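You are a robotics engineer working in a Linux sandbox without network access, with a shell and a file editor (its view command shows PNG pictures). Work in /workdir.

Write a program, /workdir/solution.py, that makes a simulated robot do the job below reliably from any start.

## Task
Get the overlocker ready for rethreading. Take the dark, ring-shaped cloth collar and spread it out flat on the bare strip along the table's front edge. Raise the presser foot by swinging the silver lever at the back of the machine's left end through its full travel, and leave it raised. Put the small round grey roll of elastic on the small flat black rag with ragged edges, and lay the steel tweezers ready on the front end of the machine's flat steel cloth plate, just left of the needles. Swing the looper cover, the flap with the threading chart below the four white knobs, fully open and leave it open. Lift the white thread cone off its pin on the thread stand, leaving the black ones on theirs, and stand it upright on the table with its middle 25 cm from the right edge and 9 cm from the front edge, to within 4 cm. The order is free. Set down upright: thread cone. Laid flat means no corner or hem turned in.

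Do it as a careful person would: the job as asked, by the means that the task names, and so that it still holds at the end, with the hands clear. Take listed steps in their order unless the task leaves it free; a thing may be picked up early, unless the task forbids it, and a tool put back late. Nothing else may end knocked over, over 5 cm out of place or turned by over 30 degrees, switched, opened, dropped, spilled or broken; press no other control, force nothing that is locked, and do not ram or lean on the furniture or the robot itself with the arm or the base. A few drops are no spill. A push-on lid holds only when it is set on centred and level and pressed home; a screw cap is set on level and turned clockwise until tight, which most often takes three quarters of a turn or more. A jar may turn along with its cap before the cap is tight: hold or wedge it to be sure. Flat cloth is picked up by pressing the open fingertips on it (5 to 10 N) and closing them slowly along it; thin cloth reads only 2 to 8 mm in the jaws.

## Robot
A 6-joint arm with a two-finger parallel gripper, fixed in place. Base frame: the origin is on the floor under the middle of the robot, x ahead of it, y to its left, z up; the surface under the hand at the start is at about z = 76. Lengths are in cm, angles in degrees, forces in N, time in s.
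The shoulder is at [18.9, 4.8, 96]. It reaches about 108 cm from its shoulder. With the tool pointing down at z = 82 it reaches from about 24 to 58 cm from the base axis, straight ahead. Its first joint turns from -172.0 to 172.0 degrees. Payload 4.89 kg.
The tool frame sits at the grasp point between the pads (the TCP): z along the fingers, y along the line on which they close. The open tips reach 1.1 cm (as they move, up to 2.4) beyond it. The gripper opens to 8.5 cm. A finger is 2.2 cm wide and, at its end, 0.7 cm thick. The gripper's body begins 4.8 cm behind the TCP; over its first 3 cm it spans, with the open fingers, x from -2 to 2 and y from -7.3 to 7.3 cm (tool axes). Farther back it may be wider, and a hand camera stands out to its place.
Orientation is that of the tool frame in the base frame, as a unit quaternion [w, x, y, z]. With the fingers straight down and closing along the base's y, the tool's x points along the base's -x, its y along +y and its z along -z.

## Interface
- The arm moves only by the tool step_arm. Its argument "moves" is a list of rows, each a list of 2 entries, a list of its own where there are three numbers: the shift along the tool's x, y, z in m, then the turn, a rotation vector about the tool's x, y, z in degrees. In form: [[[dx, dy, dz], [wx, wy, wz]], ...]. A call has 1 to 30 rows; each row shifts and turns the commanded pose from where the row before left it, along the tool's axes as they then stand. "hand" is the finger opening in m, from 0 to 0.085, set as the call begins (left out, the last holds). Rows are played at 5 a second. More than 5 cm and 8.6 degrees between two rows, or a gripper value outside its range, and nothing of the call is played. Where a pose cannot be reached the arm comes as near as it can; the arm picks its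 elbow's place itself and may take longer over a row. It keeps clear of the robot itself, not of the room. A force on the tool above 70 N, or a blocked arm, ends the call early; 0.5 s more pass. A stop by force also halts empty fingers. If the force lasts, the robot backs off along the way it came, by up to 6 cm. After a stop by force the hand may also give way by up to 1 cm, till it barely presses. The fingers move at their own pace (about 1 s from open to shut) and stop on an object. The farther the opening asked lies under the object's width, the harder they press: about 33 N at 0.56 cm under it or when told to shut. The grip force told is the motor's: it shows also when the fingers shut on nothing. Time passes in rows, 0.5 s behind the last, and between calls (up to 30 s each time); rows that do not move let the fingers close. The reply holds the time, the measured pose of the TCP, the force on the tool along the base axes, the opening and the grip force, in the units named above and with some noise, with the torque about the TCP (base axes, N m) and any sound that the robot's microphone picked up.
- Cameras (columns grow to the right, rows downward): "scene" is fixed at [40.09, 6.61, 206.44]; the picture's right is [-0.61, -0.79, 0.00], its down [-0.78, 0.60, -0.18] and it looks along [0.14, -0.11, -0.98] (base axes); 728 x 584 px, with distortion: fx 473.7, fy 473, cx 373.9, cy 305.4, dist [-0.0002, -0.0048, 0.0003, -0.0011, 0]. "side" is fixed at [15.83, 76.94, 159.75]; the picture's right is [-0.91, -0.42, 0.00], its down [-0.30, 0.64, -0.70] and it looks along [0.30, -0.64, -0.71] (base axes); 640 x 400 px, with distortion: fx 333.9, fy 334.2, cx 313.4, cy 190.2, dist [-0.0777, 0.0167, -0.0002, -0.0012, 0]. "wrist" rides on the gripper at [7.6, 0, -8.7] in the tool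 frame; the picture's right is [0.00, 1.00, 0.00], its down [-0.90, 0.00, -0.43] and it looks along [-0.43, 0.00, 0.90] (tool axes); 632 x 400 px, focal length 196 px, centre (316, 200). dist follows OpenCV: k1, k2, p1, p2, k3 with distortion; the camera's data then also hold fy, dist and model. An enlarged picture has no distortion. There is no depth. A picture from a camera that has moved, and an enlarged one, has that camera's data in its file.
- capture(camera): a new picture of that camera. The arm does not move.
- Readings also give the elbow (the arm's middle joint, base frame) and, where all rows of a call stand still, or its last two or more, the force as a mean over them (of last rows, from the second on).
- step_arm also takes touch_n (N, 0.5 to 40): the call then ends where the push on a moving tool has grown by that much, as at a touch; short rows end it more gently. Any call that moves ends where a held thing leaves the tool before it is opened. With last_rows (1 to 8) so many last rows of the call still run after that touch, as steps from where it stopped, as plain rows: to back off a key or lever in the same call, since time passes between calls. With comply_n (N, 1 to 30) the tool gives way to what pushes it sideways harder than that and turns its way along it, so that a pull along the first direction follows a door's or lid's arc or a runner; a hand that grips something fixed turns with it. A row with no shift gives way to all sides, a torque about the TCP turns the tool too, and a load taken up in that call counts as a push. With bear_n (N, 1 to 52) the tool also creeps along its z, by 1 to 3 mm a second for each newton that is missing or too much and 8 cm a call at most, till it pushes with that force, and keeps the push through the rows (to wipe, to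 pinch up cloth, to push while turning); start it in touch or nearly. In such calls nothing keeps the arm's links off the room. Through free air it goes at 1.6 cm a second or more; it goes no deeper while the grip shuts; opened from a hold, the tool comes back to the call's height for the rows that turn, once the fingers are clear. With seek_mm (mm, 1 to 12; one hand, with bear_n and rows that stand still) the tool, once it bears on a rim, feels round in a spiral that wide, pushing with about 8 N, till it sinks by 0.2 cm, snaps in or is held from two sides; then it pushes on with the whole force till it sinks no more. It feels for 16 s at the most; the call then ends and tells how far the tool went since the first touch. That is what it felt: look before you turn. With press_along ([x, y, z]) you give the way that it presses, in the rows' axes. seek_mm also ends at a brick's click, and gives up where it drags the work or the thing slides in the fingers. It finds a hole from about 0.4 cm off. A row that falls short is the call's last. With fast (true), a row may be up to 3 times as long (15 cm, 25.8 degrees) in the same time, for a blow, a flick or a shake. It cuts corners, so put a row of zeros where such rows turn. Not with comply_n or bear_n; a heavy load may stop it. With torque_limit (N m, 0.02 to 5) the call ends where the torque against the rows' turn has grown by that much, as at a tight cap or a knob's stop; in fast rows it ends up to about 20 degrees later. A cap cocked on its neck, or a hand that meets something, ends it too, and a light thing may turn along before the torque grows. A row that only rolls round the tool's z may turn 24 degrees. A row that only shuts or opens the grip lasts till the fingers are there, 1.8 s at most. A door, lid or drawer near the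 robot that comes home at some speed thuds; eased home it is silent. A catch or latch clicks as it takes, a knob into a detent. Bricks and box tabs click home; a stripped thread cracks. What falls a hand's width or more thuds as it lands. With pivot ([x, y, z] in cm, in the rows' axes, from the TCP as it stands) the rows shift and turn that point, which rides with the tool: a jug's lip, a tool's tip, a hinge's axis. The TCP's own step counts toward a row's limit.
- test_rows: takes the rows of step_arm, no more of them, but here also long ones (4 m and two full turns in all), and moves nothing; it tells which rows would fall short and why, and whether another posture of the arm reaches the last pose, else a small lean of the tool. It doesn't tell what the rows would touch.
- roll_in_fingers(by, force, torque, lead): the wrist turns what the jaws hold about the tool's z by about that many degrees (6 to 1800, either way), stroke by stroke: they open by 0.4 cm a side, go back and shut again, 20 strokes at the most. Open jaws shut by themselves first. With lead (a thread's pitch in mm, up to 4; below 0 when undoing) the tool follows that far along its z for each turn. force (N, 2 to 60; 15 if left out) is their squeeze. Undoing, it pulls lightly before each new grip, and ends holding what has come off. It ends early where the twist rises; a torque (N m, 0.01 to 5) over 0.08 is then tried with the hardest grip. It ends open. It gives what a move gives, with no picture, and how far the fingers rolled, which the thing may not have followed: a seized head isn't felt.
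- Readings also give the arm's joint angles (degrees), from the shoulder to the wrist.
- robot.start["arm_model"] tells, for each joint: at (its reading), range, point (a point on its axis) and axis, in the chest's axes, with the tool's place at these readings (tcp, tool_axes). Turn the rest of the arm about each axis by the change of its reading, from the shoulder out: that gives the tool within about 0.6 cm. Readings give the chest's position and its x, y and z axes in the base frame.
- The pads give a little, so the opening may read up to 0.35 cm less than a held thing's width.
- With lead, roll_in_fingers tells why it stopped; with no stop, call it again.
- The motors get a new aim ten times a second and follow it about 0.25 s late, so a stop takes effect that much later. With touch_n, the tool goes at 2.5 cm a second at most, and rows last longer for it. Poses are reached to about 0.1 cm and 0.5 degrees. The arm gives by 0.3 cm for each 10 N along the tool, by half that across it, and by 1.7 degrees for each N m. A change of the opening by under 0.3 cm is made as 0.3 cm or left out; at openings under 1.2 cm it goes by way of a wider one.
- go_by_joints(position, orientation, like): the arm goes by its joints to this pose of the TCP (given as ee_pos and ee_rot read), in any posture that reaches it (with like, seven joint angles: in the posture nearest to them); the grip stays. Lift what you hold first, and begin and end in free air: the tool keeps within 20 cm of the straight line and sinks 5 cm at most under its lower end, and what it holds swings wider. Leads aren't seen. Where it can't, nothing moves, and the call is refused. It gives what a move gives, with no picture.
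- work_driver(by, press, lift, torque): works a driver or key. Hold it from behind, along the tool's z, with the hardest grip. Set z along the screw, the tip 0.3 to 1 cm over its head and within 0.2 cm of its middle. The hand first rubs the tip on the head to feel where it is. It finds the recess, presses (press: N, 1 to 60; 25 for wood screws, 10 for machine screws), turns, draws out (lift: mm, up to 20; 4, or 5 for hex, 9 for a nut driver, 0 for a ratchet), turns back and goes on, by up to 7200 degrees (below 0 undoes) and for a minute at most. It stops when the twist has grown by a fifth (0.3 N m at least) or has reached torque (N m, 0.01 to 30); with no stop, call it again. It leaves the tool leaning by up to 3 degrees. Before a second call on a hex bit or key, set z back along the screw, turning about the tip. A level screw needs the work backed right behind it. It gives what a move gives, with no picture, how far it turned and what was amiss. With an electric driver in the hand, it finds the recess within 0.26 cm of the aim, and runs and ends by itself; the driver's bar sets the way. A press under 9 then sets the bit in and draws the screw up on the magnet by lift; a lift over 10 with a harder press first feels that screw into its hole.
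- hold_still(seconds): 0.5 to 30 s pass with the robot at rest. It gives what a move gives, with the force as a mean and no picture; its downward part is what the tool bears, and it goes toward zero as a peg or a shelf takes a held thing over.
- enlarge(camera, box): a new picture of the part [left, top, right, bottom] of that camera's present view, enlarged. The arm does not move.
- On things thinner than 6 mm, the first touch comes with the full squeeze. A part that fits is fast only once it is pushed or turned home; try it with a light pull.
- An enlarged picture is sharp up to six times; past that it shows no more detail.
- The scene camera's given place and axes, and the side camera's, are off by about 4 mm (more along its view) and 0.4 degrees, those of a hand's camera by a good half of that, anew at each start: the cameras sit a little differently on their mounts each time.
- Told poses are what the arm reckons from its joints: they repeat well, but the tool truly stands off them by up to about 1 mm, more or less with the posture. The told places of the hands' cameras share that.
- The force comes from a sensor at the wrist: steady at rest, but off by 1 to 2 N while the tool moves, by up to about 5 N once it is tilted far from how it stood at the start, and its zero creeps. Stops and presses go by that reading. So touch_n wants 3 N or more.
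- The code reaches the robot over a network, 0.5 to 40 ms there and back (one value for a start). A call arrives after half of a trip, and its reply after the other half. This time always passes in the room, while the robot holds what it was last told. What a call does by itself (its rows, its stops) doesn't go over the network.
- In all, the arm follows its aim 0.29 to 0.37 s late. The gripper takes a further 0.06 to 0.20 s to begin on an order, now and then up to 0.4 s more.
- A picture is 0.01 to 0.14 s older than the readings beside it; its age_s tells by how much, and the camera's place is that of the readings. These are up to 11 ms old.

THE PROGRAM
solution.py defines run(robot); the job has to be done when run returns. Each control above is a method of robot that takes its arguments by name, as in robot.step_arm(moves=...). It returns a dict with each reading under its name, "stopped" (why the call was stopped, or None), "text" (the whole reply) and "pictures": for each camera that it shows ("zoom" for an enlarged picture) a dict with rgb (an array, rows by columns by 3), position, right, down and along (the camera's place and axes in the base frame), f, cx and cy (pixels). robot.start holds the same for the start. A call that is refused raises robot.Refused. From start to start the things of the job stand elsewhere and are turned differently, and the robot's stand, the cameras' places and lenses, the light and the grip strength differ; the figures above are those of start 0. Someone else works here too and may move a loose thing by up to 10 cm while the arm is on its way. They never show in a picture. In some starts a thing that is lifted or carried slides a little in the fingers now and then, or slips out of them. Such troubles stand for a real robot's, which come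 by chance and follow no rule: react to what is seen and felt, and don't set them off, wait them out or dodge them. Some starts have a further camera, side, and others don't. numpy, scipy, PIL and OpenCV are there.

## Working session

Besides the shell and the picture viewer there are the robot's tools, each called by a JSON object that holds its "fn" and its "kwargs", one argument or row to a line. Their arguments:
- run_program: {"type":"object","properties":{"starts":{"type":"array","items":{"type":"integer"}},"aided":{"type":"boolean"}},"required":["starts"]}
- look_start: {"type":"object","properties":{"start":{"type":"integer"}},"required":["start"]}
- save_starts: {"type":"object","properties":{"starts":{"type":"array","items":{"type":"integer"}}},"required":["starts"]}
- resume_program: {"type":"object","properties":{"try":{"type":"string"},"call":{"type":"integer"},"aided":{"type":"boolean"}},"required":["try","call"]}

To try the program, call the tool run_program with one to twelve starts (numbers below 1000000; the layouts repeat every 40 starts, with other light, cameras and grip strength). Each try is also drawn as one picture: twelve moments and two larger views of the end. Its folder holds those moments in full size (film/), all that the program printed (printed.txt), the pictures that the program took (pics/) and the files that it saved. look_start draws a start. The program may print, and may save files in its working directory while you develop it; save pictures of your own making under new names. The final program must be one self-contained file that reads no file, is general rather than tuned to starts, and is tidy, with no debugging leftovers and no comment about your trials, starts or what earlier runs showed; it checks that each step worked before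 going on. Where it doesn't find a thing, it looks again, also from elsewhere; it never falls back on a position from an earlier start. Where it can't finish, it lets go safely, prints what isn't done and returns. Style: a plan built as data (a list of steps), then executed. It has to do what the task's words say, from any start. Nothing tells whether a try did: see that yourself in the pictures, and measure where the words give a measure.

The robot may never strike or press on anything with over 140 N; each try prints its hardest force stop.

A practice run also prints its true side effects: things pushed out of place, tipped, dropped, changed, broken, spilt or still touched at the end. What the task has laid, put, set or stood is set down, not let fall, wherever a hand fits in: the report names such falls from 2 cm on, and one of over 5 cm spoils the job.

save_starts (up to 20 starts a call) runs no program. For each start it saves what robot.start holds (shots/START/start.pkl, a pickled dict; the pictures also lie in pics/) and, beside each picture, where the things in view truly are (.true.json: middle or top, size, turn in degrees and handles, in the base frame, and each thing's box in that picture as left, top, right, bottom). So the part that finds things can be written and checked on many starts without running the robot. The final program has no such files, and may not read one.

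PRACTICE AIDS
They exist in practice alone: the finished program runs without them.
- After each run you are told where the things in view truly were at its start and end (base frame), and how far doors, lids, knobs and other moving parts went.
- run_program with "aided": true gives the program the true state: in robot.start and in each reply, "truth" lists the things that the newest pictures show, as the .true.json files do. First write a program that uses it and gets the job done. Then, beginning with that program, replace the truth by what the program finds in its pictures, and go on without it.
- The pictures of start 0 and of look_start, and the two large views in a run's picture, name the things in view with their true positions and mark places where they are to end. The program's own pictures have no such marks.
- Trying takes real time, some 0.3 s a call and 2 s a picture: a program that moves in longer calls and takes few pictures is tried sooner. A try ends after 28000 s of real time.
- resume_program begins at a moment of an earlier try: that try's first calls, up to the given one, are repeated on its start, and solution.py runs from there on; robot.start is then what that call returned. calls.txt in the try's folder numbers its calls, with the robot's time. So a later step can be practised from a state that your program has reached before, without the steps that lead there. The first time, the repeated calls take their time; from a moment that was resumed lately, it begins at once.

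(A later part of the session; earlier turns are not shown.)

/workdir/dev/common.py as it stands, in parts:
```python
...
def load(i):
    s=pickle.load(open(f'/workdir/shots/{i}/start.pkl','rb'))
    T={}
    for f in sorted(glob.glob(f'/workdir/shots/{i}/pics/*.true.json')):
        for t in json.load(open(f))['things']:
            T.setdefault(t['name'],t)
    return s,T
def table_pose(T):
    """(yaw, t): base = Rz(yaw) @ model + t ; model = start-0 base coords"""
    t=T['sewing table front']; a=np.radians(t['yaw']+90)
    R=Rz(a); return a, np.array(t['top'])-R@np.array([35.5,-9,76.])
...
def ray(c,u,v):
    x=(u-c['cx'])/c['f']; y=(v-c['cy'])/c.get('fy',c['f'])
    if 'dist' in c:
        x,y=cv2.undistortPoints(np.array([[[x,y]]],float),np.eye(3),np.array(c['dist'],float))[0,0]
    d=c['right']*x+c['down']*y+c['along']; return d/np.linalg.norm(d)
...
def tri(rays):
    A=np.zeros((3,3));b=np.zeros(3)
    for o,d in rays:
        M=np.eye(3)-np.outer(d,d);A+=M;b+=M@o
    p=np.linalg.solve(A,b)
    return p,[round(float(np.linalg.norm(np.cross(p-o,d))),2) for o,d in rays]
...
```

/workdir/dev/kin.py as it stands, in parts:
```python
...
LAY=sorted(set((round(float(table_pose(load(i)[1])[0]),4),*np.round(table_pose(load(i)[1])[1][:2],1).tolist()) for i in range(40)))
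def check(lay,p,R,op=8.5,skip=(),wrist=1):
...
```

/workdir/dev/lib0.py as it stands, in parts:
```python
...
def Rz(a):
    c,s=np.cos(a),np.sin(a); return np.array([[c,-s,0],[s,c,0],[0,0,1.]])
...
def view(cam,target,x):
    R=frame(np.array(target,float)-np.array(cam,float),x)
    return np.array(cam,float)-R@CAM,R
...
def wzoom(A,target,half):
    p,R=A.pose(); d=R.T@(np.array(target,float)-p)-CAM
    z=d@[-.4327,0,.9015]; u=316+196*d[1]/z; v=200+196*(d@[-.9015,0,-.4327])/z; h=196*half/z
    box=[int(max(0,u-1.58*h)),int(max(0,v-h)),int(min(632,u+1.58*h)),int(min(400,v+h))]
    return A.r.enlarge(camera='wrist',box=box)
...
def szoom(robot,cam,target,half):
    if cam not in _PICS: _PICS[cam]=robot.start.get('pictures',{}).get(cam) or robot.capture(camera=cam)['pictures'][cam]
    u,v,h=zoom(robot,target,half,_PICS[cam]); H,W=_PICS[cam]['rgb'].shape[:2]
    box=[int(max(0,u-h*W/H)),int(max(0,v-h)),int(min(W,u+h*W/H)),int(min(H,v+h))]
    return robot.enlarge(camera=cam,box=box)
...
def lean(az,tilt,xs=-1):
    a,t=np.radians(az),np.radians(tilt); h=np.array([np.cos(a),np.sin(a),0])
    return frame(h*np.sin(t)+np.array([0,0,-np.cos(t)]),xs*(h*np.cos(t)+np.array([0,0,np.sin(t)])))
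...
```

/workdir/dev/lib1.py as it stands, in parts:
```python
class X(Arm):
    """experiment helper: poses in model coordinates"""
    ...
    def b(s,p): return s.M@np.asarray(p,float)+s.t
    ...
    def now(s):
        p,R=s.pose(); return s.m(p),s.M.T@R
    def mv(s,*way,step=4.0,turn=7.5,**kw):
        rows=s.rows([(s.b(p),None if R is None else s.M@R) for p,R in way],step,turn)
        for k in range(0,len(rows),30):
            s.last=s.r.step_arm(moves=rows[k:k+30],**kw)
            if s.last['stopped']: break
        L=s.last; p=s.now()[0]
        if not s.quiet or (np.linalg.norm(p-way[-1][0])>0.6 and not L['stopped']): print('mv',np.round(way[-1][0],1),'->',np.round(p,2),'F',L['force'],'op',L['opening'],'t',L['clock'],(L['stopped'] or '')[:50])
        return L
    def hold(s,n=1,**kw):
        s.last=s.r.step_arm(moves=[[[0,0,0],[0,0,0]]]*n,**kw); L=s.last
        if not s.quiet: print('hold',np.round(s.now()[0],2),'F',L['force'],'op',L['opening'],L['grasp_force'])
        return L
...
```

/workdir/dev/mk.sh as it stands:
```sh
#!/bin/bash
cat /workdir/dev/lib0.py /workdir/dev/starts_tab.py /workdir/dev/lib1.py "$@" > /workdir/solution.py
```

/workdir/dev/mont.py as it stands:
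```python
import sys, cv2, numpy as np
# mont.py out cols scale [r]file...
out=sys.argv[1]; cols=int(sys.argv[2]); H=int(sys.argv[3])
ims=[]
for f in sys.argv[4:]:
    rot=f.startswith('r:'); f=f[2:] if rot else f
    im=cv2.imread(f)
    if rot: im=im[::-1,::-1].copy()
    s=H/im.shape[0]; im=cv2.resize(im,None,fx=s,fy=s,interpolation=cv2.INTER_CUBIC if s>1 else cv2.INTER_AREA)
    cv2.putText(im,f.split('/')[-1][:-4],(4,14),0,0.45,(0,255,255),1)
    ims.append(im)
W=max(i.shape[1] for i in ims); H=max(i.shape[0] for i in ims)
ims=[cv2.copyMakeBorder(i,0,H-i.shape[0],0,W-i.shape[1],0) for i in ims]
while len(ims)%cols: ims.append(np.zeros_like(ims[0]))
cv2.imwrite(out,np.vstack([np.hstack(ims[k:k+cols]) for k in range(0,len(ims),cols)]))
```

```bash
cd /workdir; grep -v "machine thread\|chest\|elbow\|joints allow" runs/012_start0/printed.txt | cut -c1-260; ls runs/012_start0/pics; python3 dev/mont.py dev/m.png 3 340 runs/012_start0/pics/*_zoom.png
```

```text
[ 77.85 -57.27 100.24]
    grip {'name': 'part-used thread cone', 'centre': [78.2, -57.5, 98.4], 'yaw': -30.0, 'tilt': 0, 'foot_top_z': [92.0, 104.8]}
    grip {'name': 'cone thread', 'centre': [75.6, -51.7, 108.8], 'corners': [[77.3, -55.6, 103.1], [73.9, -47.8, 114.5], [73.9, -47.8, 114.5], [77.3, -55.6, 103.1]], 'top_z': 114.5}
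mv [ 77.8 -57.3 106.2] -> [ 77.91 -57.31 106.25] F [-3.0, 0.3, -3.0] op 3.96 t 55.4 
hold [ 77.92 -57.3  106.24] F [-2.8, 0.3, -3.1] op 3.96 26.2
[-0.19, -0.4, 0.09]
    6 {'name': 'part-used thread cone', 'centre': [78.2, -57.5, 104.4], 'yaw': -30.0, 'tilt': 0, 'foot_top_z': [98.0, 110.8]}
    6 {'name': 'cone thread', 'centre': [75.0, -50.1, 110.5], 'corners': [[77.4, -55.6, 109.1], [73.4, -46.7, 111.2], [73.4, -46.7, 111.2], [77.4, -55.6, 109.1]], 'top_z': 114.5}
mv [ 77.8 -57.3 111.2] -> [ 77.81 -57.22 111.18] F [-3.2, 0.2, -2.7] op 3.92 t 58.6 
hold [ 77.81 -57.22 111.18] F [-3.2, 0.4, -2.5] op 3.92 32.2
[-0.15, -0.35, 0.12]
    11 {'name': 'part-used thread cone', 'centre': [78.0, -57.4, 109.3], 'yaw': -34.0, 'tilt': 0, 'foot_top_z': [102.9, 115.8]}
    11 {'name': 'cone thread', 'centre': [75.0, -51.2, 113.3], 'corners': [[77.3, -55.4, 114.1], [73.6, -47.5, 113.4], [73.1, -48.4, 112.9], [77.3, -55.4, 114.1]], 'top_z': 114.5}
mv [ 77.8 -57.3 116.7] -> [ 77.81 -57.33 116.72] F [-3.4, 0.7, -3.7] op 3.92 t 61.2 
hold [ 77.81 -57.32 116.76] F [-3.4, 1.0, -3.6] op 3.92 32.3
[-0.25, -0.45, 0.07]
    16.5 {'name': 'part-used thread cone', 'centre': [78.1, -57.5, 114.9], 'yaw': -33.0, 'tilt': 0, 'foot_top_z': [108.5, 121.3]}
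    16.5 {'name': 'cone thread', 'centre': [74.7, -51.0, 118.4], 'corners': [[77.3, -55.6, 119.7], [73.9, -47.8, 114.5], [73.2, -49.2, 119.1], [77.3, -55.6, 119.7]], 'top_z': 120.3}
mv [ 74.8 -57.3 116.7] -> [ 74.87 -57.28 116.77] F [-2.0, 0.8, -2.8] op 3.92 t 63.6 
hold [ 74.88 -57.28 116.74] F [-2.1, 0.7, -3.0] op 3.92 31.9
[-0.21, -0.32, 0.02] 13.0]
    3 {'name': 'part-used thread cone', 'centre': [75.1, -57.5, 114.9], 'yaw': -33.0, 'tilt': 0, 'foot_top_z': [108.5, 121.3]}
    3 {'name': 'cone thread', 'centre': [72.2, -50.7, 118.4], 'corners': [[74.4, -55.5, 119.6], [73.8, -47.8, 114.5], [70.2, -49.2, 119.0], [74.4, -55.5, 119.6]], 'top_z': 120.1}
mv [ 71.8 -57.3 116.7] -> [ 72.29 -57.16 116.45] F [9.1, 2.6, -9.5] op 3.92 t 66.1 
hold [ 72.3  -57.16 116.45] F [9.1, 2.6, -9.4] op 3.92 31.9
[-0.75, -0.47, -0.98] 12.5]
    6 {'name': 'part-used thread cone', 'centre': [72.6, -57.3, 114.6], 'yaw': -35.0, 'tilt': 1, 'foot_top_z': [108.2, 121.0]}
    6 {'name': 'cone thread', 'centre': [70.3, -50.5, 118.1], 'corners': [[71.9, -55.4, 119.3], [73.8, -47.8, 114.5], [67.8, -48.9, 118.4], [71.9, -55.4, 119.3]], 'top_z': 119.7}
mv [ 68.8 -57.3 116.7] -> [ 69.39 -57.28 116.47] F [24.6, 4.5, -14.6] op 3.92 t 68.7 
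hold [ 69.39 -57.27 116.47] F [24.8, 4.2, -14.5] op 3.92 31.1
[-1.22, -0.37, -2.36] w: [17.92, -18.79, 132.19]
    9 {'name': 'part-used thread cone', 'centre': [69.7, -57.5, 114.6], 'yaw': -36.0, 'tilt': 14, 'foot_top_z': [107.8, 121.4]}
    9 {'name': 'cone thread', 'centre': [67.7, -50.4, 118.2], 'corners': [[73.8, -47.8, 114.6], [73.8, -47.8, 114.6], [64.5, -50.4, 120.5], [68.2, -54.9, 118.8]], 'top_z': 120.5}
mv [ 66.8 -57.3 116.7] -> [ 67.1  -57.39 116.79] F [31.6, 4.7, -14.5] op 3.92 t 71.0 
hold [ 67.1  -57.4  116.83] F [31.5, 5.0, -14.5] op 3.92 31.1
[-1.17, -0.32, -2.84] 14.9]
    11 {'name': 'part-used thread cone', 'centre': [67.5, -57.6, 115.0], 'yaw': -35.0, 'tilt': 14, 'foot_top_z': [108.2, 121.7]}
    11 {'name': 'cone thread', 'centre': [66.3, -50.4, 118.2], 'corners': [[73.7, -47.8, 114.6], [73.7, -47.8, 114.6], [62.3, -49.9, 120.2], [65.9, -55.0, 119.2]], 'top_z': 120.6}
mv [ 64.8 -57.3 116.7] -> [ 65.34 -57.33 116.67] F [42.7, 6.0, -15.3] op 3.92 t 73.4 
hold [ 65.33 -57.33 116.67] F [42.6, 5.9, -15.6] op 3.92 31.1
[-1.26, -0.21, -3.74] 15.4]
    13 {'name': 'part-used thread cone', 'centre': [65.7, -57.6, 114.8], 'yaw': -35.0, 'tilt': 14, 'foot_top_z': [108.1, 121.6]}
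    13 {'name': 'cone thread', 'centre': [65.0, -50.4, 118.0], 'corners': [[73.7, -47.8, 114.6], [73.7, -47.8, 114.6], [60.5, -49.8, 120.1], [64.1, -55.0, 119.0]], 'top_z': 120.4}
046_side.json
046_side.png
047_zoom.json
047_zoom.png
051_zoom.json
051_zoom.png
054_zoom.json
054_zoom.png
058_zoom.json
058_zoom.png
061_zoom.json
061_zoom.png
065_zoom.json
065_zoom.png
068_zoom.json
068_zoom.png
071_zoom.json
071_zoom.png
075_zoom.json
075_zoom.png
```

View /workdir/dev/m.png

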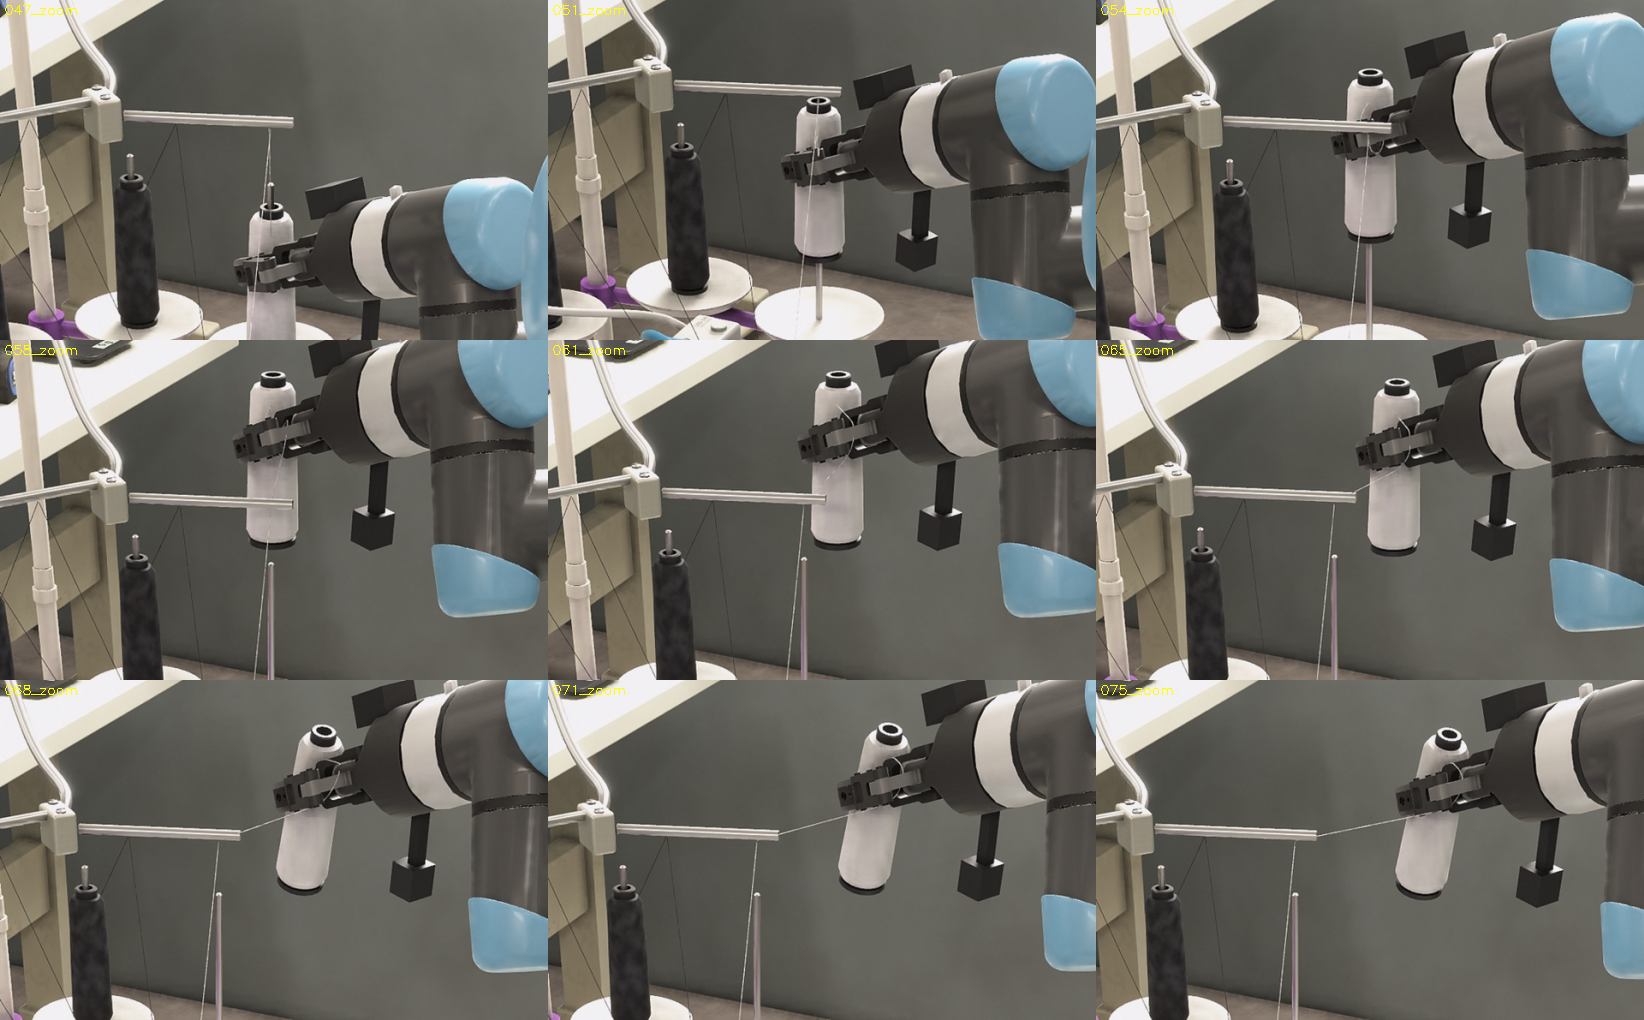

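```bash
cd /workdir; cat > dev/e9.py <<'E'
def thr(A,r,tag):
    for t in r['truth']:
        if t['name'] in('cone thread','part-used thread cone') and t['centre'][0]<82: print('   ',tag,{k:v for k,v in t.items() if k not in('box','size','name','foot_top_z')})
def run(robot):
    A=X(robot,0); R=lean(-25,68); p=A.now()[0]; print(p)
    for d in ([0,0,15.8],[-2,-1.5,15.8],[-4,-2.5,12],[-7,-2.5,8],[-9,-2.5,4],[-10,-2.5,3],[-11,-2.5,2.5],[-12,-2.5,2],[-13,-2.5,2],[-15,-2.5,2],[-18,-2.5,2],[-22,-2.5,2],[-26,-2.5,2]):
        A.quiet=True; A.mv((p+d,R),step=1.5); L=A.hold(2); print(d,L['force'],L['moment'],L['opening']); thr(A,szoom(robot,'side',(p+d+[74,-48,112])/2,14),'')
E
dev/mk.sh dev/e9.py
```

```text
(no output)
```

{"fn": "resume_program", "kwargs": {
  "try": "011_start0",
  "call": 36,
  "aided": true
}}

```text
start 0: the program ran to its end; ended at 85 s after 40 calls; force stops 0; side effects: cone is still touched; picture: runs/013_start0/film.png
truly, at the start (base frame, cm): collar middle [63.3, -1.9, 80.2], its own corners [[61.8, 0.7, 76.1], [60.1, -6.4, 77.1], [66.8, -6.6, 82.6], [68.8, 2.4, 76.3]], 67% lying open; sewing table front top [35.5, -9.0, 76.0], turned -90.0 degrees; foot lifter lever middle [83.0, -5.2, 95.0], turned to -0.0 degrees (shut 0.0, open 40.0); elastic roll middle [51.1, -24.2, 76.6], turned 83.0 degrees; rag middle [60.2, -47.3, 76.2], its own corners [[58.2, -38.6, 76.1], [55.3, -53.9, 76.2], [65.9, -54.8, 76.1], [64.4, -40.1, 76.1]], 100% lying open; tweezers middle [42.6, -24.4, 76.4], turned -69.0 degrees; cloth plate top [66.0, -7.0, 82.5], turned -90.0 degrees; looper cover middle [66.7, -23.4, 84.5], turned to -0.0 degrees (shut 0.0, open 80.0); part-used thread cone middle [78.2, -57.4, 98.4], turned -30.0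 degrees; lamp head middle [65.2, -12.2, 108.6], turned to 0.0 degrees (shut -50.0, open 50.0); machine thread middle [70.8, -38.5, 106.5]; lower looper tension knob middle [65.8, -29.5, 93.7], turned to 0.0 degrees (shut -120.0, open 120.0); upper looper tension knob middle [65.8, -26.3, 93.7], turned to 0.0 degrees (shut -120.0, open 120.0); right needle tension knob middle [65.8, -23.1, 93.7], turned to 0.0 degrees (shut -120.0, open 120.0); tweezers arm middle [41.9, -24.4, 76.4], turned to -0.0 degrees (shut 0.0, open 4.0); left needle tension knob middle [65.8, -19.9, 93.7], turned to 0.0 degrees (shut -120.0, open 120.0)
truly, at the end (base frame, cm): collar middle [63.3, -1.9, 80.2], its own corners [[61.8, 0.7, 76.1], [60.1, -6.4, 77.1], [66.8, -6.6, 82.6], [68.8, 2.4, 76.3]], 67% lying open; sewing table front top [35.5, -9.0, 76.0], turned -90.0 degrees; foot lifter lever middle [83.0, -5.2, 95.0], turned to -0.0 degrees (shut 0.0, open 40.0); elastic roll middle [51.1, -24.2, 76.6], turned 83.0 degrees; rag middle [60.2, -47.3, 76.2], its own corners [[58.2, -38.6, 76.1], [55.3, -53.9, 76.2], [65.9, -54.8, 76.1], [64.4, -40.1, 76.1]], 100% lying open; tweezers middle [42.6, -24.4, 76.4], turned -69.0 degrees; cloth plate top [66.0, -7.0, 82.5], turned -90.0 degrees; looper cover middle [59.8, -23.4, 79.2], turned to 80.0 degrees (shut 0.0, open 80.0); part-used thread cone middle [51.9, -59.8, 100.6], turned -35.0 degrees; cone thread middle [73.9, -47.8, 107.4]; machine thread middle [70.8, -38.5, 106.5]; needle magnet middle [70.4, -36.5, 98.8], turned -70.0 degrees; plus key middle [68.0, -37.4, 84.0], slid to -0.0 (shut 0.0, open 0.2); machine thread middle [74.2, -35.7, 106.5]; handwheel middle [75.0, -41.6, 87.0], turned to 0.0 degrees (shut 0.0, open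 360.0); lower looper tension knob middle [65.8, -29.5, 93.7], turned to 0.0 degrees (shut -120.0, open 120.0)
truly, parts that move: foot lifter lever turns from 0 (shut) to 40 (open) degrees: -0 at the start, -0 to -0 on the way, -0 at the end; looper cover turns from 0 (shut) to 80 (open) degrees: -0 at the start, -0 to 80 on the way, 80 at the end; lamp head turns from -50 (shut) to 50 (open) degrees: 0 at the start, 0 to 0 on the way, 0 at the end; lower looper tension knob turns from -120 (shut) to 120 (open) degrees: 0 at the start, 0 to 0 on the way, 0 at the end; upper looper tension knob turns from -120 (shut) to 120 (open) degrees: 0 at the start, 0 to 0 on the way, 0 at the end; right needle tension knob turns from -120 (shut) to 120 (open) degrees: 0 at the start, 0 to 0 on the way, 0 at the end; tweezers arm turns from 0 (shut) to 4 (open) degrees: -0 at the start, -0 to -0 on the way, -0 at the end; left needle tension knob turns from -120 (shut) to 120 (open) degrees: 0 at the start, 0 to 0 on the way, 0 at the end
114.5}
[-9, -2.5, 4] [-3.7, 0.4, -2.3] [-0.13, -0.35, 0.15] 3.96
     {'centre': [69.2, -59.9, 102.5], 'yaw': -30.0, 'tilt': 0}
     {'centre': [71.3, -52.5, 110.1], 'corners': [[73.9, -47.8, 114.5], [73.9, -47.8, 114.5], [68.4, -58.1, 107.2], [68.4, -58.1, 107.2]], 'top_z': 114.5}
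[-10, -2.5, 3] [-2.2, 2.1, -0.9] [-0.14, -0.27, 0.09] 3.96
     {'centre': [68.2, -60.0, 101.4], 'yaw': -30.0, 'tilt': 1}
     {'centre': [70.6, -52.9, 110.3], 'corners': [[73.8, -47.8, 114.5], [73.8, -47.8, 114.5], [67.4, -58.1, 106.2], [67.4, -58.1, 106.2]], 'top_z': 114.5}
[-11, -2.5, 2.5] [-0.9, 3.2, -0.2] [-0.17, -0.29, 0.09] 3.96
     {'centre': [67.2, -59.8, 100.9], 'yaw': -30.0, 'tilt': 1}
     {'centre': [70.2, -52.9, 110.1], 'corners': [[73.8, -47.8, 114.5], [73.8, -47.8, 114.5], [66.5, -57.9, 105.7], [66.5, -57.9, 105.7]], 'top_z': 114.5}
[-12, -2.5, 2] [0.4, 4.5, 0.7] [-0.24, -0.29, 0.13] 3.96
     {'centre': [66.1, -59.9, 100.5], 'yaw': -32.0, 'tilt': 15}
     {'centre': [70.2, -53.2, 110.0], 'corners': [[73.8, -47.8, 114.5], [73.8, -47.8, 114.5], [66.5, -58.5, 105.5], [66.5, -58.5, 105.5]], 'top_z': 114.5}
[-13, -2.5, 2] [1.5, 5.6, 1.7] [-0.28, -0.21, 0.05] 3.96
     {'centre': [65.2, -59.8, 100.5], 'yaw': -32.0, 'tilt': 15}
     {'centre': [69.7, -53.1, 110.0], 'corners': [[73.8, -47.8, 114.5], [73.8, -47.8, 114.5], [65.6, -58.4, 105.5], [65.6, -58.4, 105.5]], 'top_z': 114.5}
[-15, -2.5, 2] [1.6, 7.1, 2.7] [-0.33, -0.29, 0.16] 3.96
     {'centre': [63.0, -59.8, 100.5], 'yaw': -33.0, 'tilt': 25}
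     {'centre': [69.2, -53.1, 110.1], 'corners': [[73.8, -47.8, 114.5], [73.8, -47.8, 114.5], [64.5, -58.5, 105.6], [64.5, -58.5, 105.6]], 'top_z': 114.5}
[-18, -2.5, 2] [3.2, 6.0, 1.0] [-0.32, -0.29, 0.19] 3.92
     {'centre': [60.0, -59.9, 100.5], 'yaw': -34.0, 'tilt': 30}
     {'centre': [68.4, -52.8, 110.5], 'corners': [[73.8, -47.8, 114.5], [73.8, -47.8, 114.5], [63.0, -57.7, 106.4], [63.0, -57.7, 106.4]], 'top_z': 114.5}
[-22, -2.5, 2] [-3.1, 0.4, -2.7] [-0.16, -0.36, 0.11] 3.92
     {'centre': [55.7, -60.1, 100.4], 'yaw': -35.0, 'tilt': 33}
     {'centre': [73.8, -47.8, 107.4], 'corners': [[73.9, -47.8, 114.5], [73.9, -47.8, 114.5], [73.6, -48.0, 100.4], [73.6, -48.0, 100.4]], 'top_z': 114.5}
[-26, -2.5, 2] [-3.1, -0.1, -2.9] [-0.15, -0.39, 0.17] 3.92
     {'centre': [51.9, -59.8, 100.6], 'yaw': -35.0, 'tilt': 33}
     {'centre': [73.9, -47.8, 107.4], 'corners': [[73.9, -47.8, 106.3], [73.9, -47.8, 109.8], [73.8, -47.8, 112.2], [73.8, -47.8, 113.3]], 'top_z': 114.5}
```

```bash
cd /workdir/dev; cat > k1.py <<'E'
from kin import *
ids={}
for i in range(40):
    a,t=table_pose(load(i)[1]); ids.setdefault((round(float(a),4),*np.round(t[:2],1).tolist()),[]).append(i)
for l in LAY:
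    a,tx,ty=l; b=(np.array([6,0,0])-[tx,ty,0])@Rz(a); print('stand',l,'J1 in model',np.round(b[:2],1),ids[l])
    s=''
    for tilt in (30,40,50,60,68):
        ok=[]
        for az in range(-70,21,10):
            r=[check(l,[78.2,-57.4,z],lean(az,tilt),6,('cone','pin')) for z in (100.5,116.3)]
            if all(o[0] is not None and o[0][2]>15 and o[1][0]>1.5 and o[2][0]>1 for o in r): ok.append(az)
        s+=' t%d:%s'%(tilt,(min(ok),max(ok)) if ok else None)
    print('   pick',s)
    for tilt in (50,60,68):
        ok=[]
        for az in range(-180,180,10):
            o=check(l,[31,-45,84.5],lean(az,tilt),5)
            if o[0] is not None and o[0][2]<150 and o[1][0]>2 and 25<o[0][4]<150 and -50<o[0][3]<250: ok.append(az)
        print('   place t%d'%tilt,ok)
E
python3 k1.py
```

```text
stand (0.0, 0.0, -20.0) J1 in model [ 6. 20.] [35]
   pick  t30:None t40:None t50:None t60:None t68:None
   place t50 [-180, -170, -160, -150, -140, -130, -120, -110, -100, -90, -80, -70, -60, -50, -40, -30, -20, -10, 0, 10, 20, 30, 40, 50, 60, 70, 80, 90, 100, 110, 120, 130, 140, 150, 160, 170]
   place t60 [-180, -170, -160, -150, -140, -130, -120, -110, -100, -90, -80, -70, -60, -50, -40, -30, -20, -10, 0, 10, 20, 30, 40, 50, 60, 70, 150, 160, 170]
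   place t68 [-180, -130, -120, -50, -40, -30, 10, 20, 30, 40, 50, 60, 160, 170]
stand (0.0, 0.0, -10.0) J1 in model [ 6. 10.] [9, 14, 17, 19]
   pick  t30:None t40:None t50:(-30, -10) t60:(-20, 0) t68:(-30, 0)
   place t50 [-180, -170, -160, -150, -140, -130, -120, -110, -100, -90, -80, -70, -60, -50, -40, -30, -20, -10, 0, 10, 20, 30, 40, 50, 60, 70, 80, 90, 100, 110, 120, 130, 140, 150, 160, 170]
   place t60 [-180, -170, -160, -150, -140, -130, -120, -110, -100, -90, -80, -70, -60, -50, -40, -30, -20, -10, 0, 10, 20, 30, 40, 50, 60, 70, 80, 90, 100, 110, 120, 130, 140, 150, 160, 170]
   place t68 [-180, -170, -120, -110, -50, -40, -30, 10, 20, 30, 40, 50, 60, 70, 80, 90, 100, 110, 120, 130, 140, 150, 160, 170]
stand (0.0, 0.0, 0.0) J1 in model [6. 0.] [0, 1, 31]
   pick  t30:(-10, -10) t40:(-20, 10) t50:(-30, 20) t60:(-20, 20) t68:(-30, 20)
   place t50 [-180, -170, -160, -150, -140, -130, -120, -110, -100, -90, -80, -70, -60, -50, -40, -30, -20, -10, 0, 10, 20, 30, 40, 50, 60, 70, 80, 90, 100, 110, 120, 130, 140, 150, 160, 170]
   place t60 [-180, -170, -160, -150, -140, -130, -120, -110, -100, -90, -80, -70, -60, -50, -40, -30, -20, -10, 0, 10, 20, 30, 40, 50, 60, 70, 80, 90, 100, 110, 120, 130, 140, 150, 160, 170]
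   place t68 [-180, -170, -120, -110, -40, -30, 0, 10, 20, 30, 40, 50, 60, 70, 80, 90, 100, 110, 120, 130, 140, 150, 160, 170]
stand (0.0, 0.0, 10.0) J1 in model [  6. -10.] [8, 10, 13, 16, 18, 23, 25, 26, 27, 28, 29, 33, 37]
   pick  t30:(-10, 20) t40:(-20, 20) t50:(-30, 20) t60:(-20, 20) t68:(-30, 20)
   place t50 [-180, -170, -160, -150, -140, -130, -120, -110, -100, 0, 10, 20, 30, 40, 50, 60, 70, 80, 90, 100, 110, 120, 130, 140, 150, 160, 170]
   place t60 [-180, -170, -160, -150, -140, -130, -120, -110, -100, 0, 10, 20, 30, 40, 50, 60, 70, 80, 90, 100, 110, 120, 130, 140, 150, 160, 170]
   place t68 [-180, -170, -160, -110, 0, 10, 20, 30, 40, 50, 60, 70, 80, 90, 100, 110, 120, 130, 140, 150, 160, 170]
stand (0.0, 0.0, 20.0) J1 in model [  6. -20.] [2, 5, 11, 15, 21, 22, 24, 30, 32, 36, 38]
   pick  t30:(-10, 20) t40:(-20, 20) t50:(-30, 20) t60:(-20, 20) t68:(-30, 20)
   place t50 [-180, -170, -160, -150, -140, -130, -120, 20, 30, 40, 50, 60, 70, 80, 90, 100, 110, 120, 130, 140, 150, 160, 170]
   place t60 [-180, -170, -160, -150, -140, -130, -120, 20, 30, 40, 50, 60, 70, 80, 90, 100, 110, 120, 130, 140, 150, 160, 170]
   place t68 [-180, -170, -160, -150, 20, 30, 40, 50, 60, 70, 80, 90, 100, 110, 120, 130, 140, 150, 160, 170]
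stand (0.0, 0.0, 30.0) J1 in model [  6. -30.] [12, 20]
   pick  t30:(-10, 20) t40:(-20, 20) t50:(-30, 20) t60:(-20, 20) t68:(-30, 20)
   place t50 [-180, -170, -160, -150, -140, -130, -120, 50, 60, 70, 80, 90, 100, 110, 120, 130, 140, 150, 160, 170]
   place t60 [-180, -170, -160, -150, -140, -130, -120, 40, 50, 60, 70, 80, 90, 100, 110, 120, 130, 140, 150, 160, 170]
   place t68 [-180, -170, -160, -150, -140, -130, 40, 50, 60, 70, 80, 90, 100, 110, 120, 130, 140, 150, 160, 170]
stand (0.0, 5.0, -5.0) J1 in model [1. 5.] [6, 39]
   pick  t30:None t40:None t50:(-30, -10) t60:(-20, 0) t68:(-30, 10)
   place t50 [-180, -170, -160, -150, -140, -130, -120, -110, -100, -90, -80, -70, -60, -50, -40, -30, -20, -10, 0, 10, 20, 30, 40, 50, 60, 70, 80, 90, 100, 110, 120, 130, 140, 150, 160, 170]
   place t60 [-180, -170, -160, -150, -140, -130, -120, -110, -100, -90, -80, -70, -60, -50, -40, -30, -20, -10, 0, 10, 20, 30, 40, 50, 60, 70, 80, 90, 100, 110, 120, 130, 140, 150, 160, 170]
   place t68 [-180, -170, -120, -110, -50, -40, -30, -20, 10, 20, 30, 40, 50, 60, 70, 80, 90, 100, 110, 120, 130, 140, 150, 160, 170]
stand (0.0, 5.0, 5.0) J1 in model [ 1. -5.] [34]
   pick  t30:None t40:(-20, 10) t50:(-30, 20) t60:(-20, 20) t68:(-30, 20)
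   place t50 [-180, -170, -160, -150, -140, -130, -120, -110, -100, -90, -80, -70, -60, -50, -40, -30, -20, -10, 0, 10, 20, 30, 40, 50, 60, 70, 80, 90, 100, 110, 120, 130, 140, 150, 160, 170]
   place t60 [-180, -170, -160, -150, -140, -130, -120, -110, -100, -90, -80, -50, -30, -20, -10, 0, 10, 20, 30, 40, 50, 60, 70, 80, 90, 100, 110, 120, 130, 140, 150, 160, 170]
   place t68 [-180, -170, -160, -110, -100, -30, 10, 20, 30, 40, 50, 60, 70, 80, 90, 100, 110, 120, 130, 140, 150, 160, 170]
stand (0.0, 5.0, 15.0) J1 in model [  1. -15.] [7]
   pick  t30:(-10, 20) t40:(-20, 20) t50:(-30, 20) t60:(-20, 20) t68:(-30, 20)
   place t50 [-180, -170, -160, -150, -140, -130, -120, -110, -100, -90, 10, 20, 30, 40, 50, 60, 70, 80, 90, 100, 110, 120, 130, 140, 150, 160, 170]
   place t60 [-180, -170, -160, -150, -140, -130, -120, -110, -100, -90, 10, 20, 30, 40, 50, 60, 70, 80, 90, 100, 110, 120, 130, 140, 150, 160, 170]
   place t68 [-180, -170, -160, -150, -100, 10, 20, 30, 40, 50, 60, 70, 80, 90, 100, 110, 120, 130, 140, 150, 160, 170]
stand (0.7854, -14.2, 14.2) J1 in model [  4.2 -24.3] [4]
   pick  t30:(-10, 20) t40:(-20, 20) t50:(-30, 20) t60:(-20, 20) t68:(-30, 20)
   place t50 [-180, -170, -160, -150, -140, -130, -120, 30, 40, 50, 60, 70, 80, 90, 100, 110, 120, 130, 140, 150, 160, 170]
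   place t60 [-180, -170, -160, -150, -140, -130, -120, 30, 40, 50, 60, 70, 80, 90, 100, 110, 120, 130, 140, 150, 160, 170]
   place t68 [-180, -170, -160, -150, -140, 30, 40, 50, 60, 70, 80, 90, 100, 110, 120, 130, 140, 150, 160, 170]
stand (0.7854, 7.0, -7.0) J1 in model [4.2 5.7] [3]
   pick  t30:None t40:(-20, -20) t50:(-30, 0) t60:(-20, 10) t68:(-30, 10)
   place t50 [-180, -170, -160, -150, -140, -130, -120, -110, -100, -90, -80, -70, -60, -50, -40, -30, -20, -10, 0, 10, 20, 30, 40, 50, 60, 70, 80, 90, 100, 110, 120, 130, 140, 150, 160, 170]
   place t60 [-180, -170, -160, -150, -140, -130, -120, -110, -100, -90, -80, -70, -60, -50, -40, -30, -20, -10, 0, 10, 20, 30, 40, 50, 60, 70, 80, 90, 100, 110, 120, 130, 140, 150, 160, 170]
   place t68 [-180, -170, -120, -110, -50, -40, -30, 10, 20, 30, 40, 50, 60, 70, 80, 90, 100, 110, 120, 130, 140, 150, 160, 170]
```

```bash
cd /workdir; cat > dev/e9.py <<'E'
def run(robot):
    A=X(robot,0); p,R=A.now(); A.quiet=True
    A.mv((p+[3,-3,12],R)); A.mv(([55,-55,104],lean(-20,68)),hand=0.04)
    for cam in ([62,-58,112],[64,-52,104]):
        t=np.array([72,-48.5,115.]); p,R=view(cam,t,[0,0,-1]); A.mv((p,R)); A.hold(1); wzoom(A,t,5)
    A.mv(([62,-57,104],lean(-20,68)))
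    c=np.array([78.2,-57.4,0])
    for az,off in ((0,0),(-10,0),(-18,0),(-25,0.4),(-25,-0.6),(-30,0.4),(-30,-0.6),(-35,-0.6)):
        R=lean(az,70); q=c-off*R[:,2]*[1,1,0]
        A.mv((q+[0,0,102],R),hand=0.04); A.hold(1)
        L=A.mv((q+[0,0,117.5],R),step=0.5,touch_n=3); print(az,off,np.round(A.now()[0],2),L['force'],bool(L['stopped']))
        if az in(-25,-10) and off>=0: szoom(robot,'scene',[72,-52,115],12)
        A.mv((q+[0,0,102],R))
E
dev/mk.sh dev/e9.py
```

```text
(no output)
```

{"fn": "resume_program", "kwargs": {
  "try": "011_start0",
  "call": 54
}}

```text
start 0: the program ran to its end; ended at 176 s after 52 calls; force stops 0; side effects: cone tipped; picture: runs/014_start0/film.png
truly, at the start (base frame, cm): collar middle [63.3, -1.9, 80.2], its own corners [[61.8, 0.7, 76.1], [60.1, -6.4, 77.1], [66.8, -6.6, 82.6], [68.8, 2.4, 76.3]], 67% lying open; sewing table front top [35.5, -9.0, 76.0], turned -90.0 degrees; foot lifter lever middle [83.0, -5.2, 95.0], turned to -0.0 degrees (shut 0.0, open 40.0); elastic roll middle [51.1, -24.2, 76.6], turned 83.0 degrees; rag middle [60.2, -47.3, 76.2], its own corners [[58.2, -38.6, 76.1], [55.3, -53.9, 76.2], [65.9, -54.8, 76.1], [64.4, -40.1, 76.1]], 100% lying open; tweezers middle [42.6, -24.4, 76.4], turned -69.0 degrees; cloth plate top [66.0, -7.0, 82.5], turned -90.0 degrees; looper cover middle [66.7, -23.4, 84.5], turned to -0.0 degrees (shut 0.0, open 80.0); part-used thread cone middle [78.2, -57.4, 98.4], turned -30.0 degrees; lamp head middle [65.2, -12.2, 108.6], turned to 0.0 degrees (shut -50.0, open 50.0); machine thread middle [70.8, -38.5, 106.5]; lower looper tension knob middle [65.8, -29.5, 93.7], turned to 0.0 degrees (shut -120.0, open 120.0); upper looper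 tension knob middle [65.8, -26.3, 93.7], turned to 0.0 degrees (shut -120.0, open 120.0); right needle tension knob middle [65.8, -23.1, 93.7], turned to 0.0 degrees (shut -120.0, open 120.0); tweezers arm middle [41.9, -24.4, 76.4], turned to -0.0 degrees (shut 0.0, open 4.0); left needle tension knob middle [65.8, -19.9, 93.7], turned to 0.0 degrees (shut -120.0, open 120.0)
truly, at the end (base frame, cm): collar middle [63.3, -1.9, 80.2], its own corners [[61.8, 0.7, 76.1], [60.1, -6.4, 77.1], [66.8, -6.6, 82.6], [68.8, 2.4, 76.3]], 67% lying open; sewing table front top [35.5, -9.0, 76.0], turned -90.0 degrees; foot lifter lever middle [83.0, -5.2, 95.0], turned to -0.0 degrees (shut 0.0, open 40.0); elastic roll middle [51.1, -24.2, 76.6], turned 83.0 degrees; rag middle [60.2, -47.3, 76.2], its own corners [[58.2, -38.6, 76.1], [55.3, -53.9, 76.2], [65.9, -54.8, 76.1], [64.4, -40.1, 76.1]], 100% lying open; cloth plate top [66.0, -7.0, 82.5], turned -90.0 degrees; looper cover middle [59.8, -23.4, 79.2], turned to 80.0 degrees (shut 0.0, open 80.0); part-used thread cone middle [29.8, -48.9, 77.9], turned -175.0 degrees; cone thread middle [85.7, -51.1, 108.9]; cone thread middle [73.9, -47.8, 107.4]; part-used thread cone middle [92.2, -58.4, 98.4], turned -50.0 degrees; machine thread middle [70.8, -38.5, 106.5]; lamp button middle [76.7, -35.3, 100.9], slid to -0.0 (shut 0.0, open 0.2); machine thread middle [74.2, -35.7, 106.5]; needle magnet middle [70.4, -36.5, 98.8], turned -70.0 degrees; overlocker power switch middle [85.5, -38.4, 90.3], turned to 14.0 degrees (shut -14.0, open 14.0)
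truly, parts that move: foot lifter lever turns from 0 (shut) to 40 (open) degrees: -0 at the start, -0 to -0 on the way, -0 at the end; looper cover turns from 0 (shut) to 80 (open) degrees: -0 at the start, -0 to 80 on the way, 80 at the end; lamp head turns from -50 (shut) to 50 (open) degrees: 0 at the start, 0 to 0 on the way, 0 at the end; lower looper tension knob turns from -120 (shut) to 120 (open) degrees: 0 at the start, 0 to 0 on the way, 0 at the end; upper looper tension knob turns from -120 (shut) to 120 (open) degrees: 0 at the start, 0 to 0 on the way, 0 at the end; right needle tension knob turns from -120 (shut) to 120 (open) degrees: 0 at the start, 0 to 0 on the way, 0 at the end; tweezers arm turns from 0 (shut) to 4 (open) degrees: -0 at the start, -0 to -0 on the way, -0 at the end; left needle tension knob turns from -120 (shut) to 120 (open) degrees: 0 at the start, 0 to 0 on the way, 0 at the end
mv [ 67.  -53.3 121.3] -> [ 61.87 -54.05 113.84] F [-3.2, -0.7, -2.8] op 3.96 t 82.1 
mv [ 63.5 -52.2 115.5] -> [ 61.86 -53.97 113.81] F [-2.3, -0.8, -2.6] op 3.96 t 83.9 
0 0 [ 78.28 -57.46 117.62] [-2.9, -0.6, -2.0] False
-10 0 [ 78.45 -57.45 117.49] [-2.9, 0.2, -2.5] False
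-18 0 [ 78.24 -57.36 117.48] [-3.1, 0.3, -2.3] False
-25 0.4 [ 77.83 -57.26 117.71] [-3.0, 0.6, -2.4] False
-25 -0.6 [ 78.83 -57.73 117.62] [-3.3, 0.4, -1.9] False
-30 0.4 [ 77.89 -57.18 117.58] [-3.7, 0.7, -2.4] False
-30 -0.6 [ 78.65 -57.67 117.48] [-3.2, 0.1, -2.2] False
-35 -0.6 [ 78.62 -57.67 117.69] [-3.3, 1.5, -2.4] False
```

```bash
cd /workdir; cat runs/014_start0/printed.txt | head; python3 dev/mont.py dev/m.png 2 420 runs/014_start0/pics/*_zoom.png
```

```text
mv [ 67.  -53.3 121.3] -> [ 61.87 -54.05 113.84] F [-3.2, -0.7, -2.8] op 3.96 t 82.1 
mv [ 63.5 -52.2 115.5] -> [ 61.86 -53.97 113.81] F [-2.3, -0.8, -2.6] op 3.96 t 83.9 
0 0 [ 78.28 -57.46 117.62] [-2.9, -0.6, -2.0] False
-10 0 [ 78.45 -57.45 117.49] [-2.9, 0.2, -2.5] False
-18 0 [ 78.24 -57.36 117.48] [-3.1, 0.3, -2.3] False
-25 0.4 [ 77.83 -57.26 117.71] [-3.0, 0.6, -2.4] False
-25 -0.6 [ 78.83 -57.73 117.62] [-3.3, 0.4, -1.9] False
-30 0.4 [ 77.89 -57.18 117.58] [-3.7, 0.7, -2.4] False
-30 -0.6 [ 78.65 -57.67 117.48] [-3.2, 0.1, -2.2] False
-35 -0.6 [ 78.62 -57.67 117.69] [-3.3, 1.5, -2.4] False
```

View /workdir/dev/m.png

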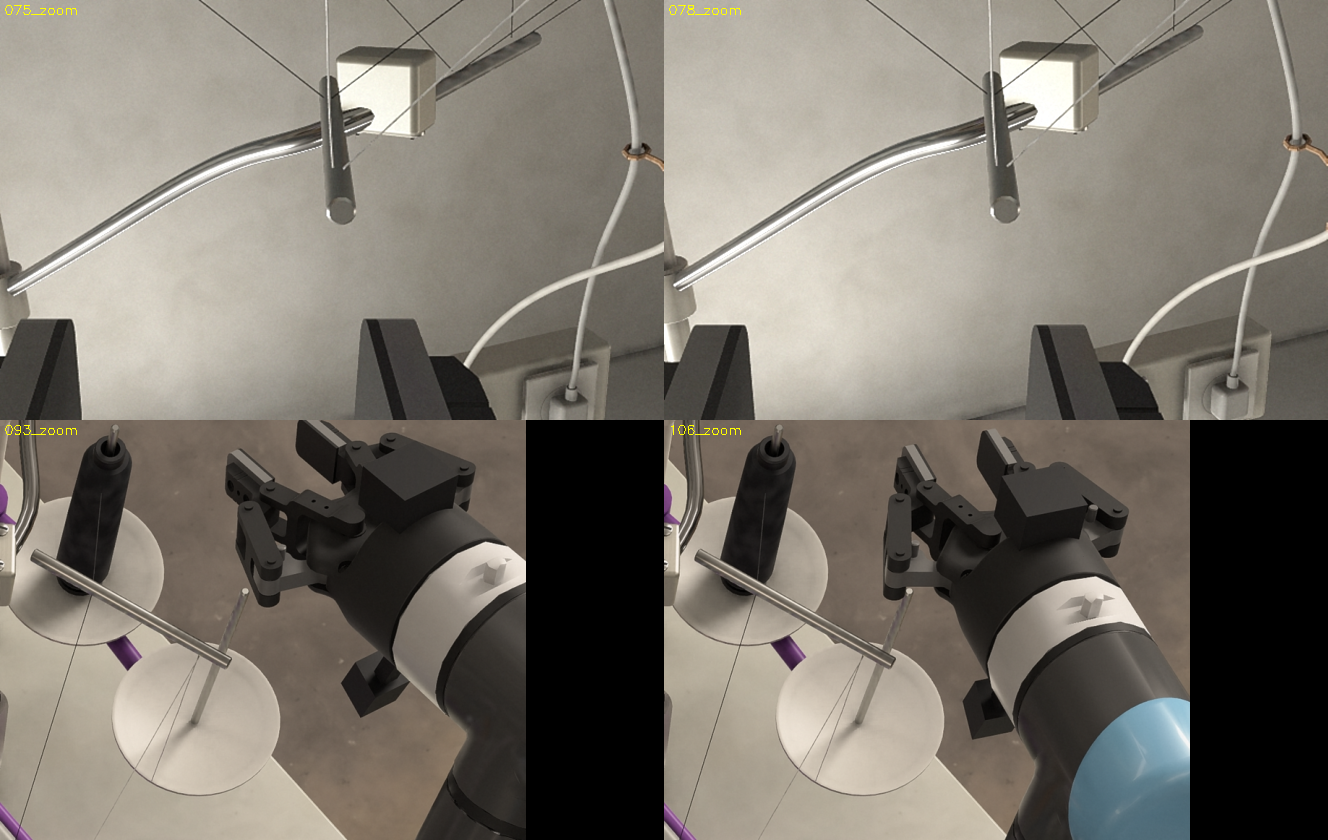

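```bash
cd /workdir/dev; python3 - <<'E'
from common import *
c=cam('/workdir/runs/014_start0/pics/075_zoom.png'); print(c['rgb'].shape,c['position'])
s=c['rgb'].shape[0]/420
for px in ((342,211),(333,166),(344,168)):
    d=ray(c,px[0]*s,px[1]*s)
    for z in (114.5,115,115.3): print(px,z,np.round(c['position']+d*(z-c['position'][2])/d[2],2))
c2=cam('/workdir/runs/014_start0/pics/093_zoom.png'); s2=c2['rgb'].shape[0]/420
print(tri([(c['position'],ray(c,342*s,211*s)),(c2['position'],ray(c2,229*s2,(663-420)*s2))]))
E
```

```text
(400, 632, 3) [ 53.04 -55.95 106.59]
(342, 211) 114.5 [ 71.04 -48.67 114.5 ]
(342, 211) 115 [ 72.18 -48.21 115.  ]
(342, 211) 115.3 [ 72.86 -47.93 115.3 ]
(333, 166) 114.5 [ 73.96 -47.69 114.5 ]
(333, 166) 115 [ 75.28 -47.17 115.  ]
(333, 166) 115.3 [ 76.08 -46.86 115.3 ]
(344, 168) 114.5 [ 73.69 -47.51 114.5 ]
(344, 168) 115 [ 74.99 -46.97 115.  ]
(344, 168) 115.3 [ 75.78 -46.65 115.3 ]
(array([ 71.67799169, -48.76446804, 114.98264401]), [0.41, 0.41])
```

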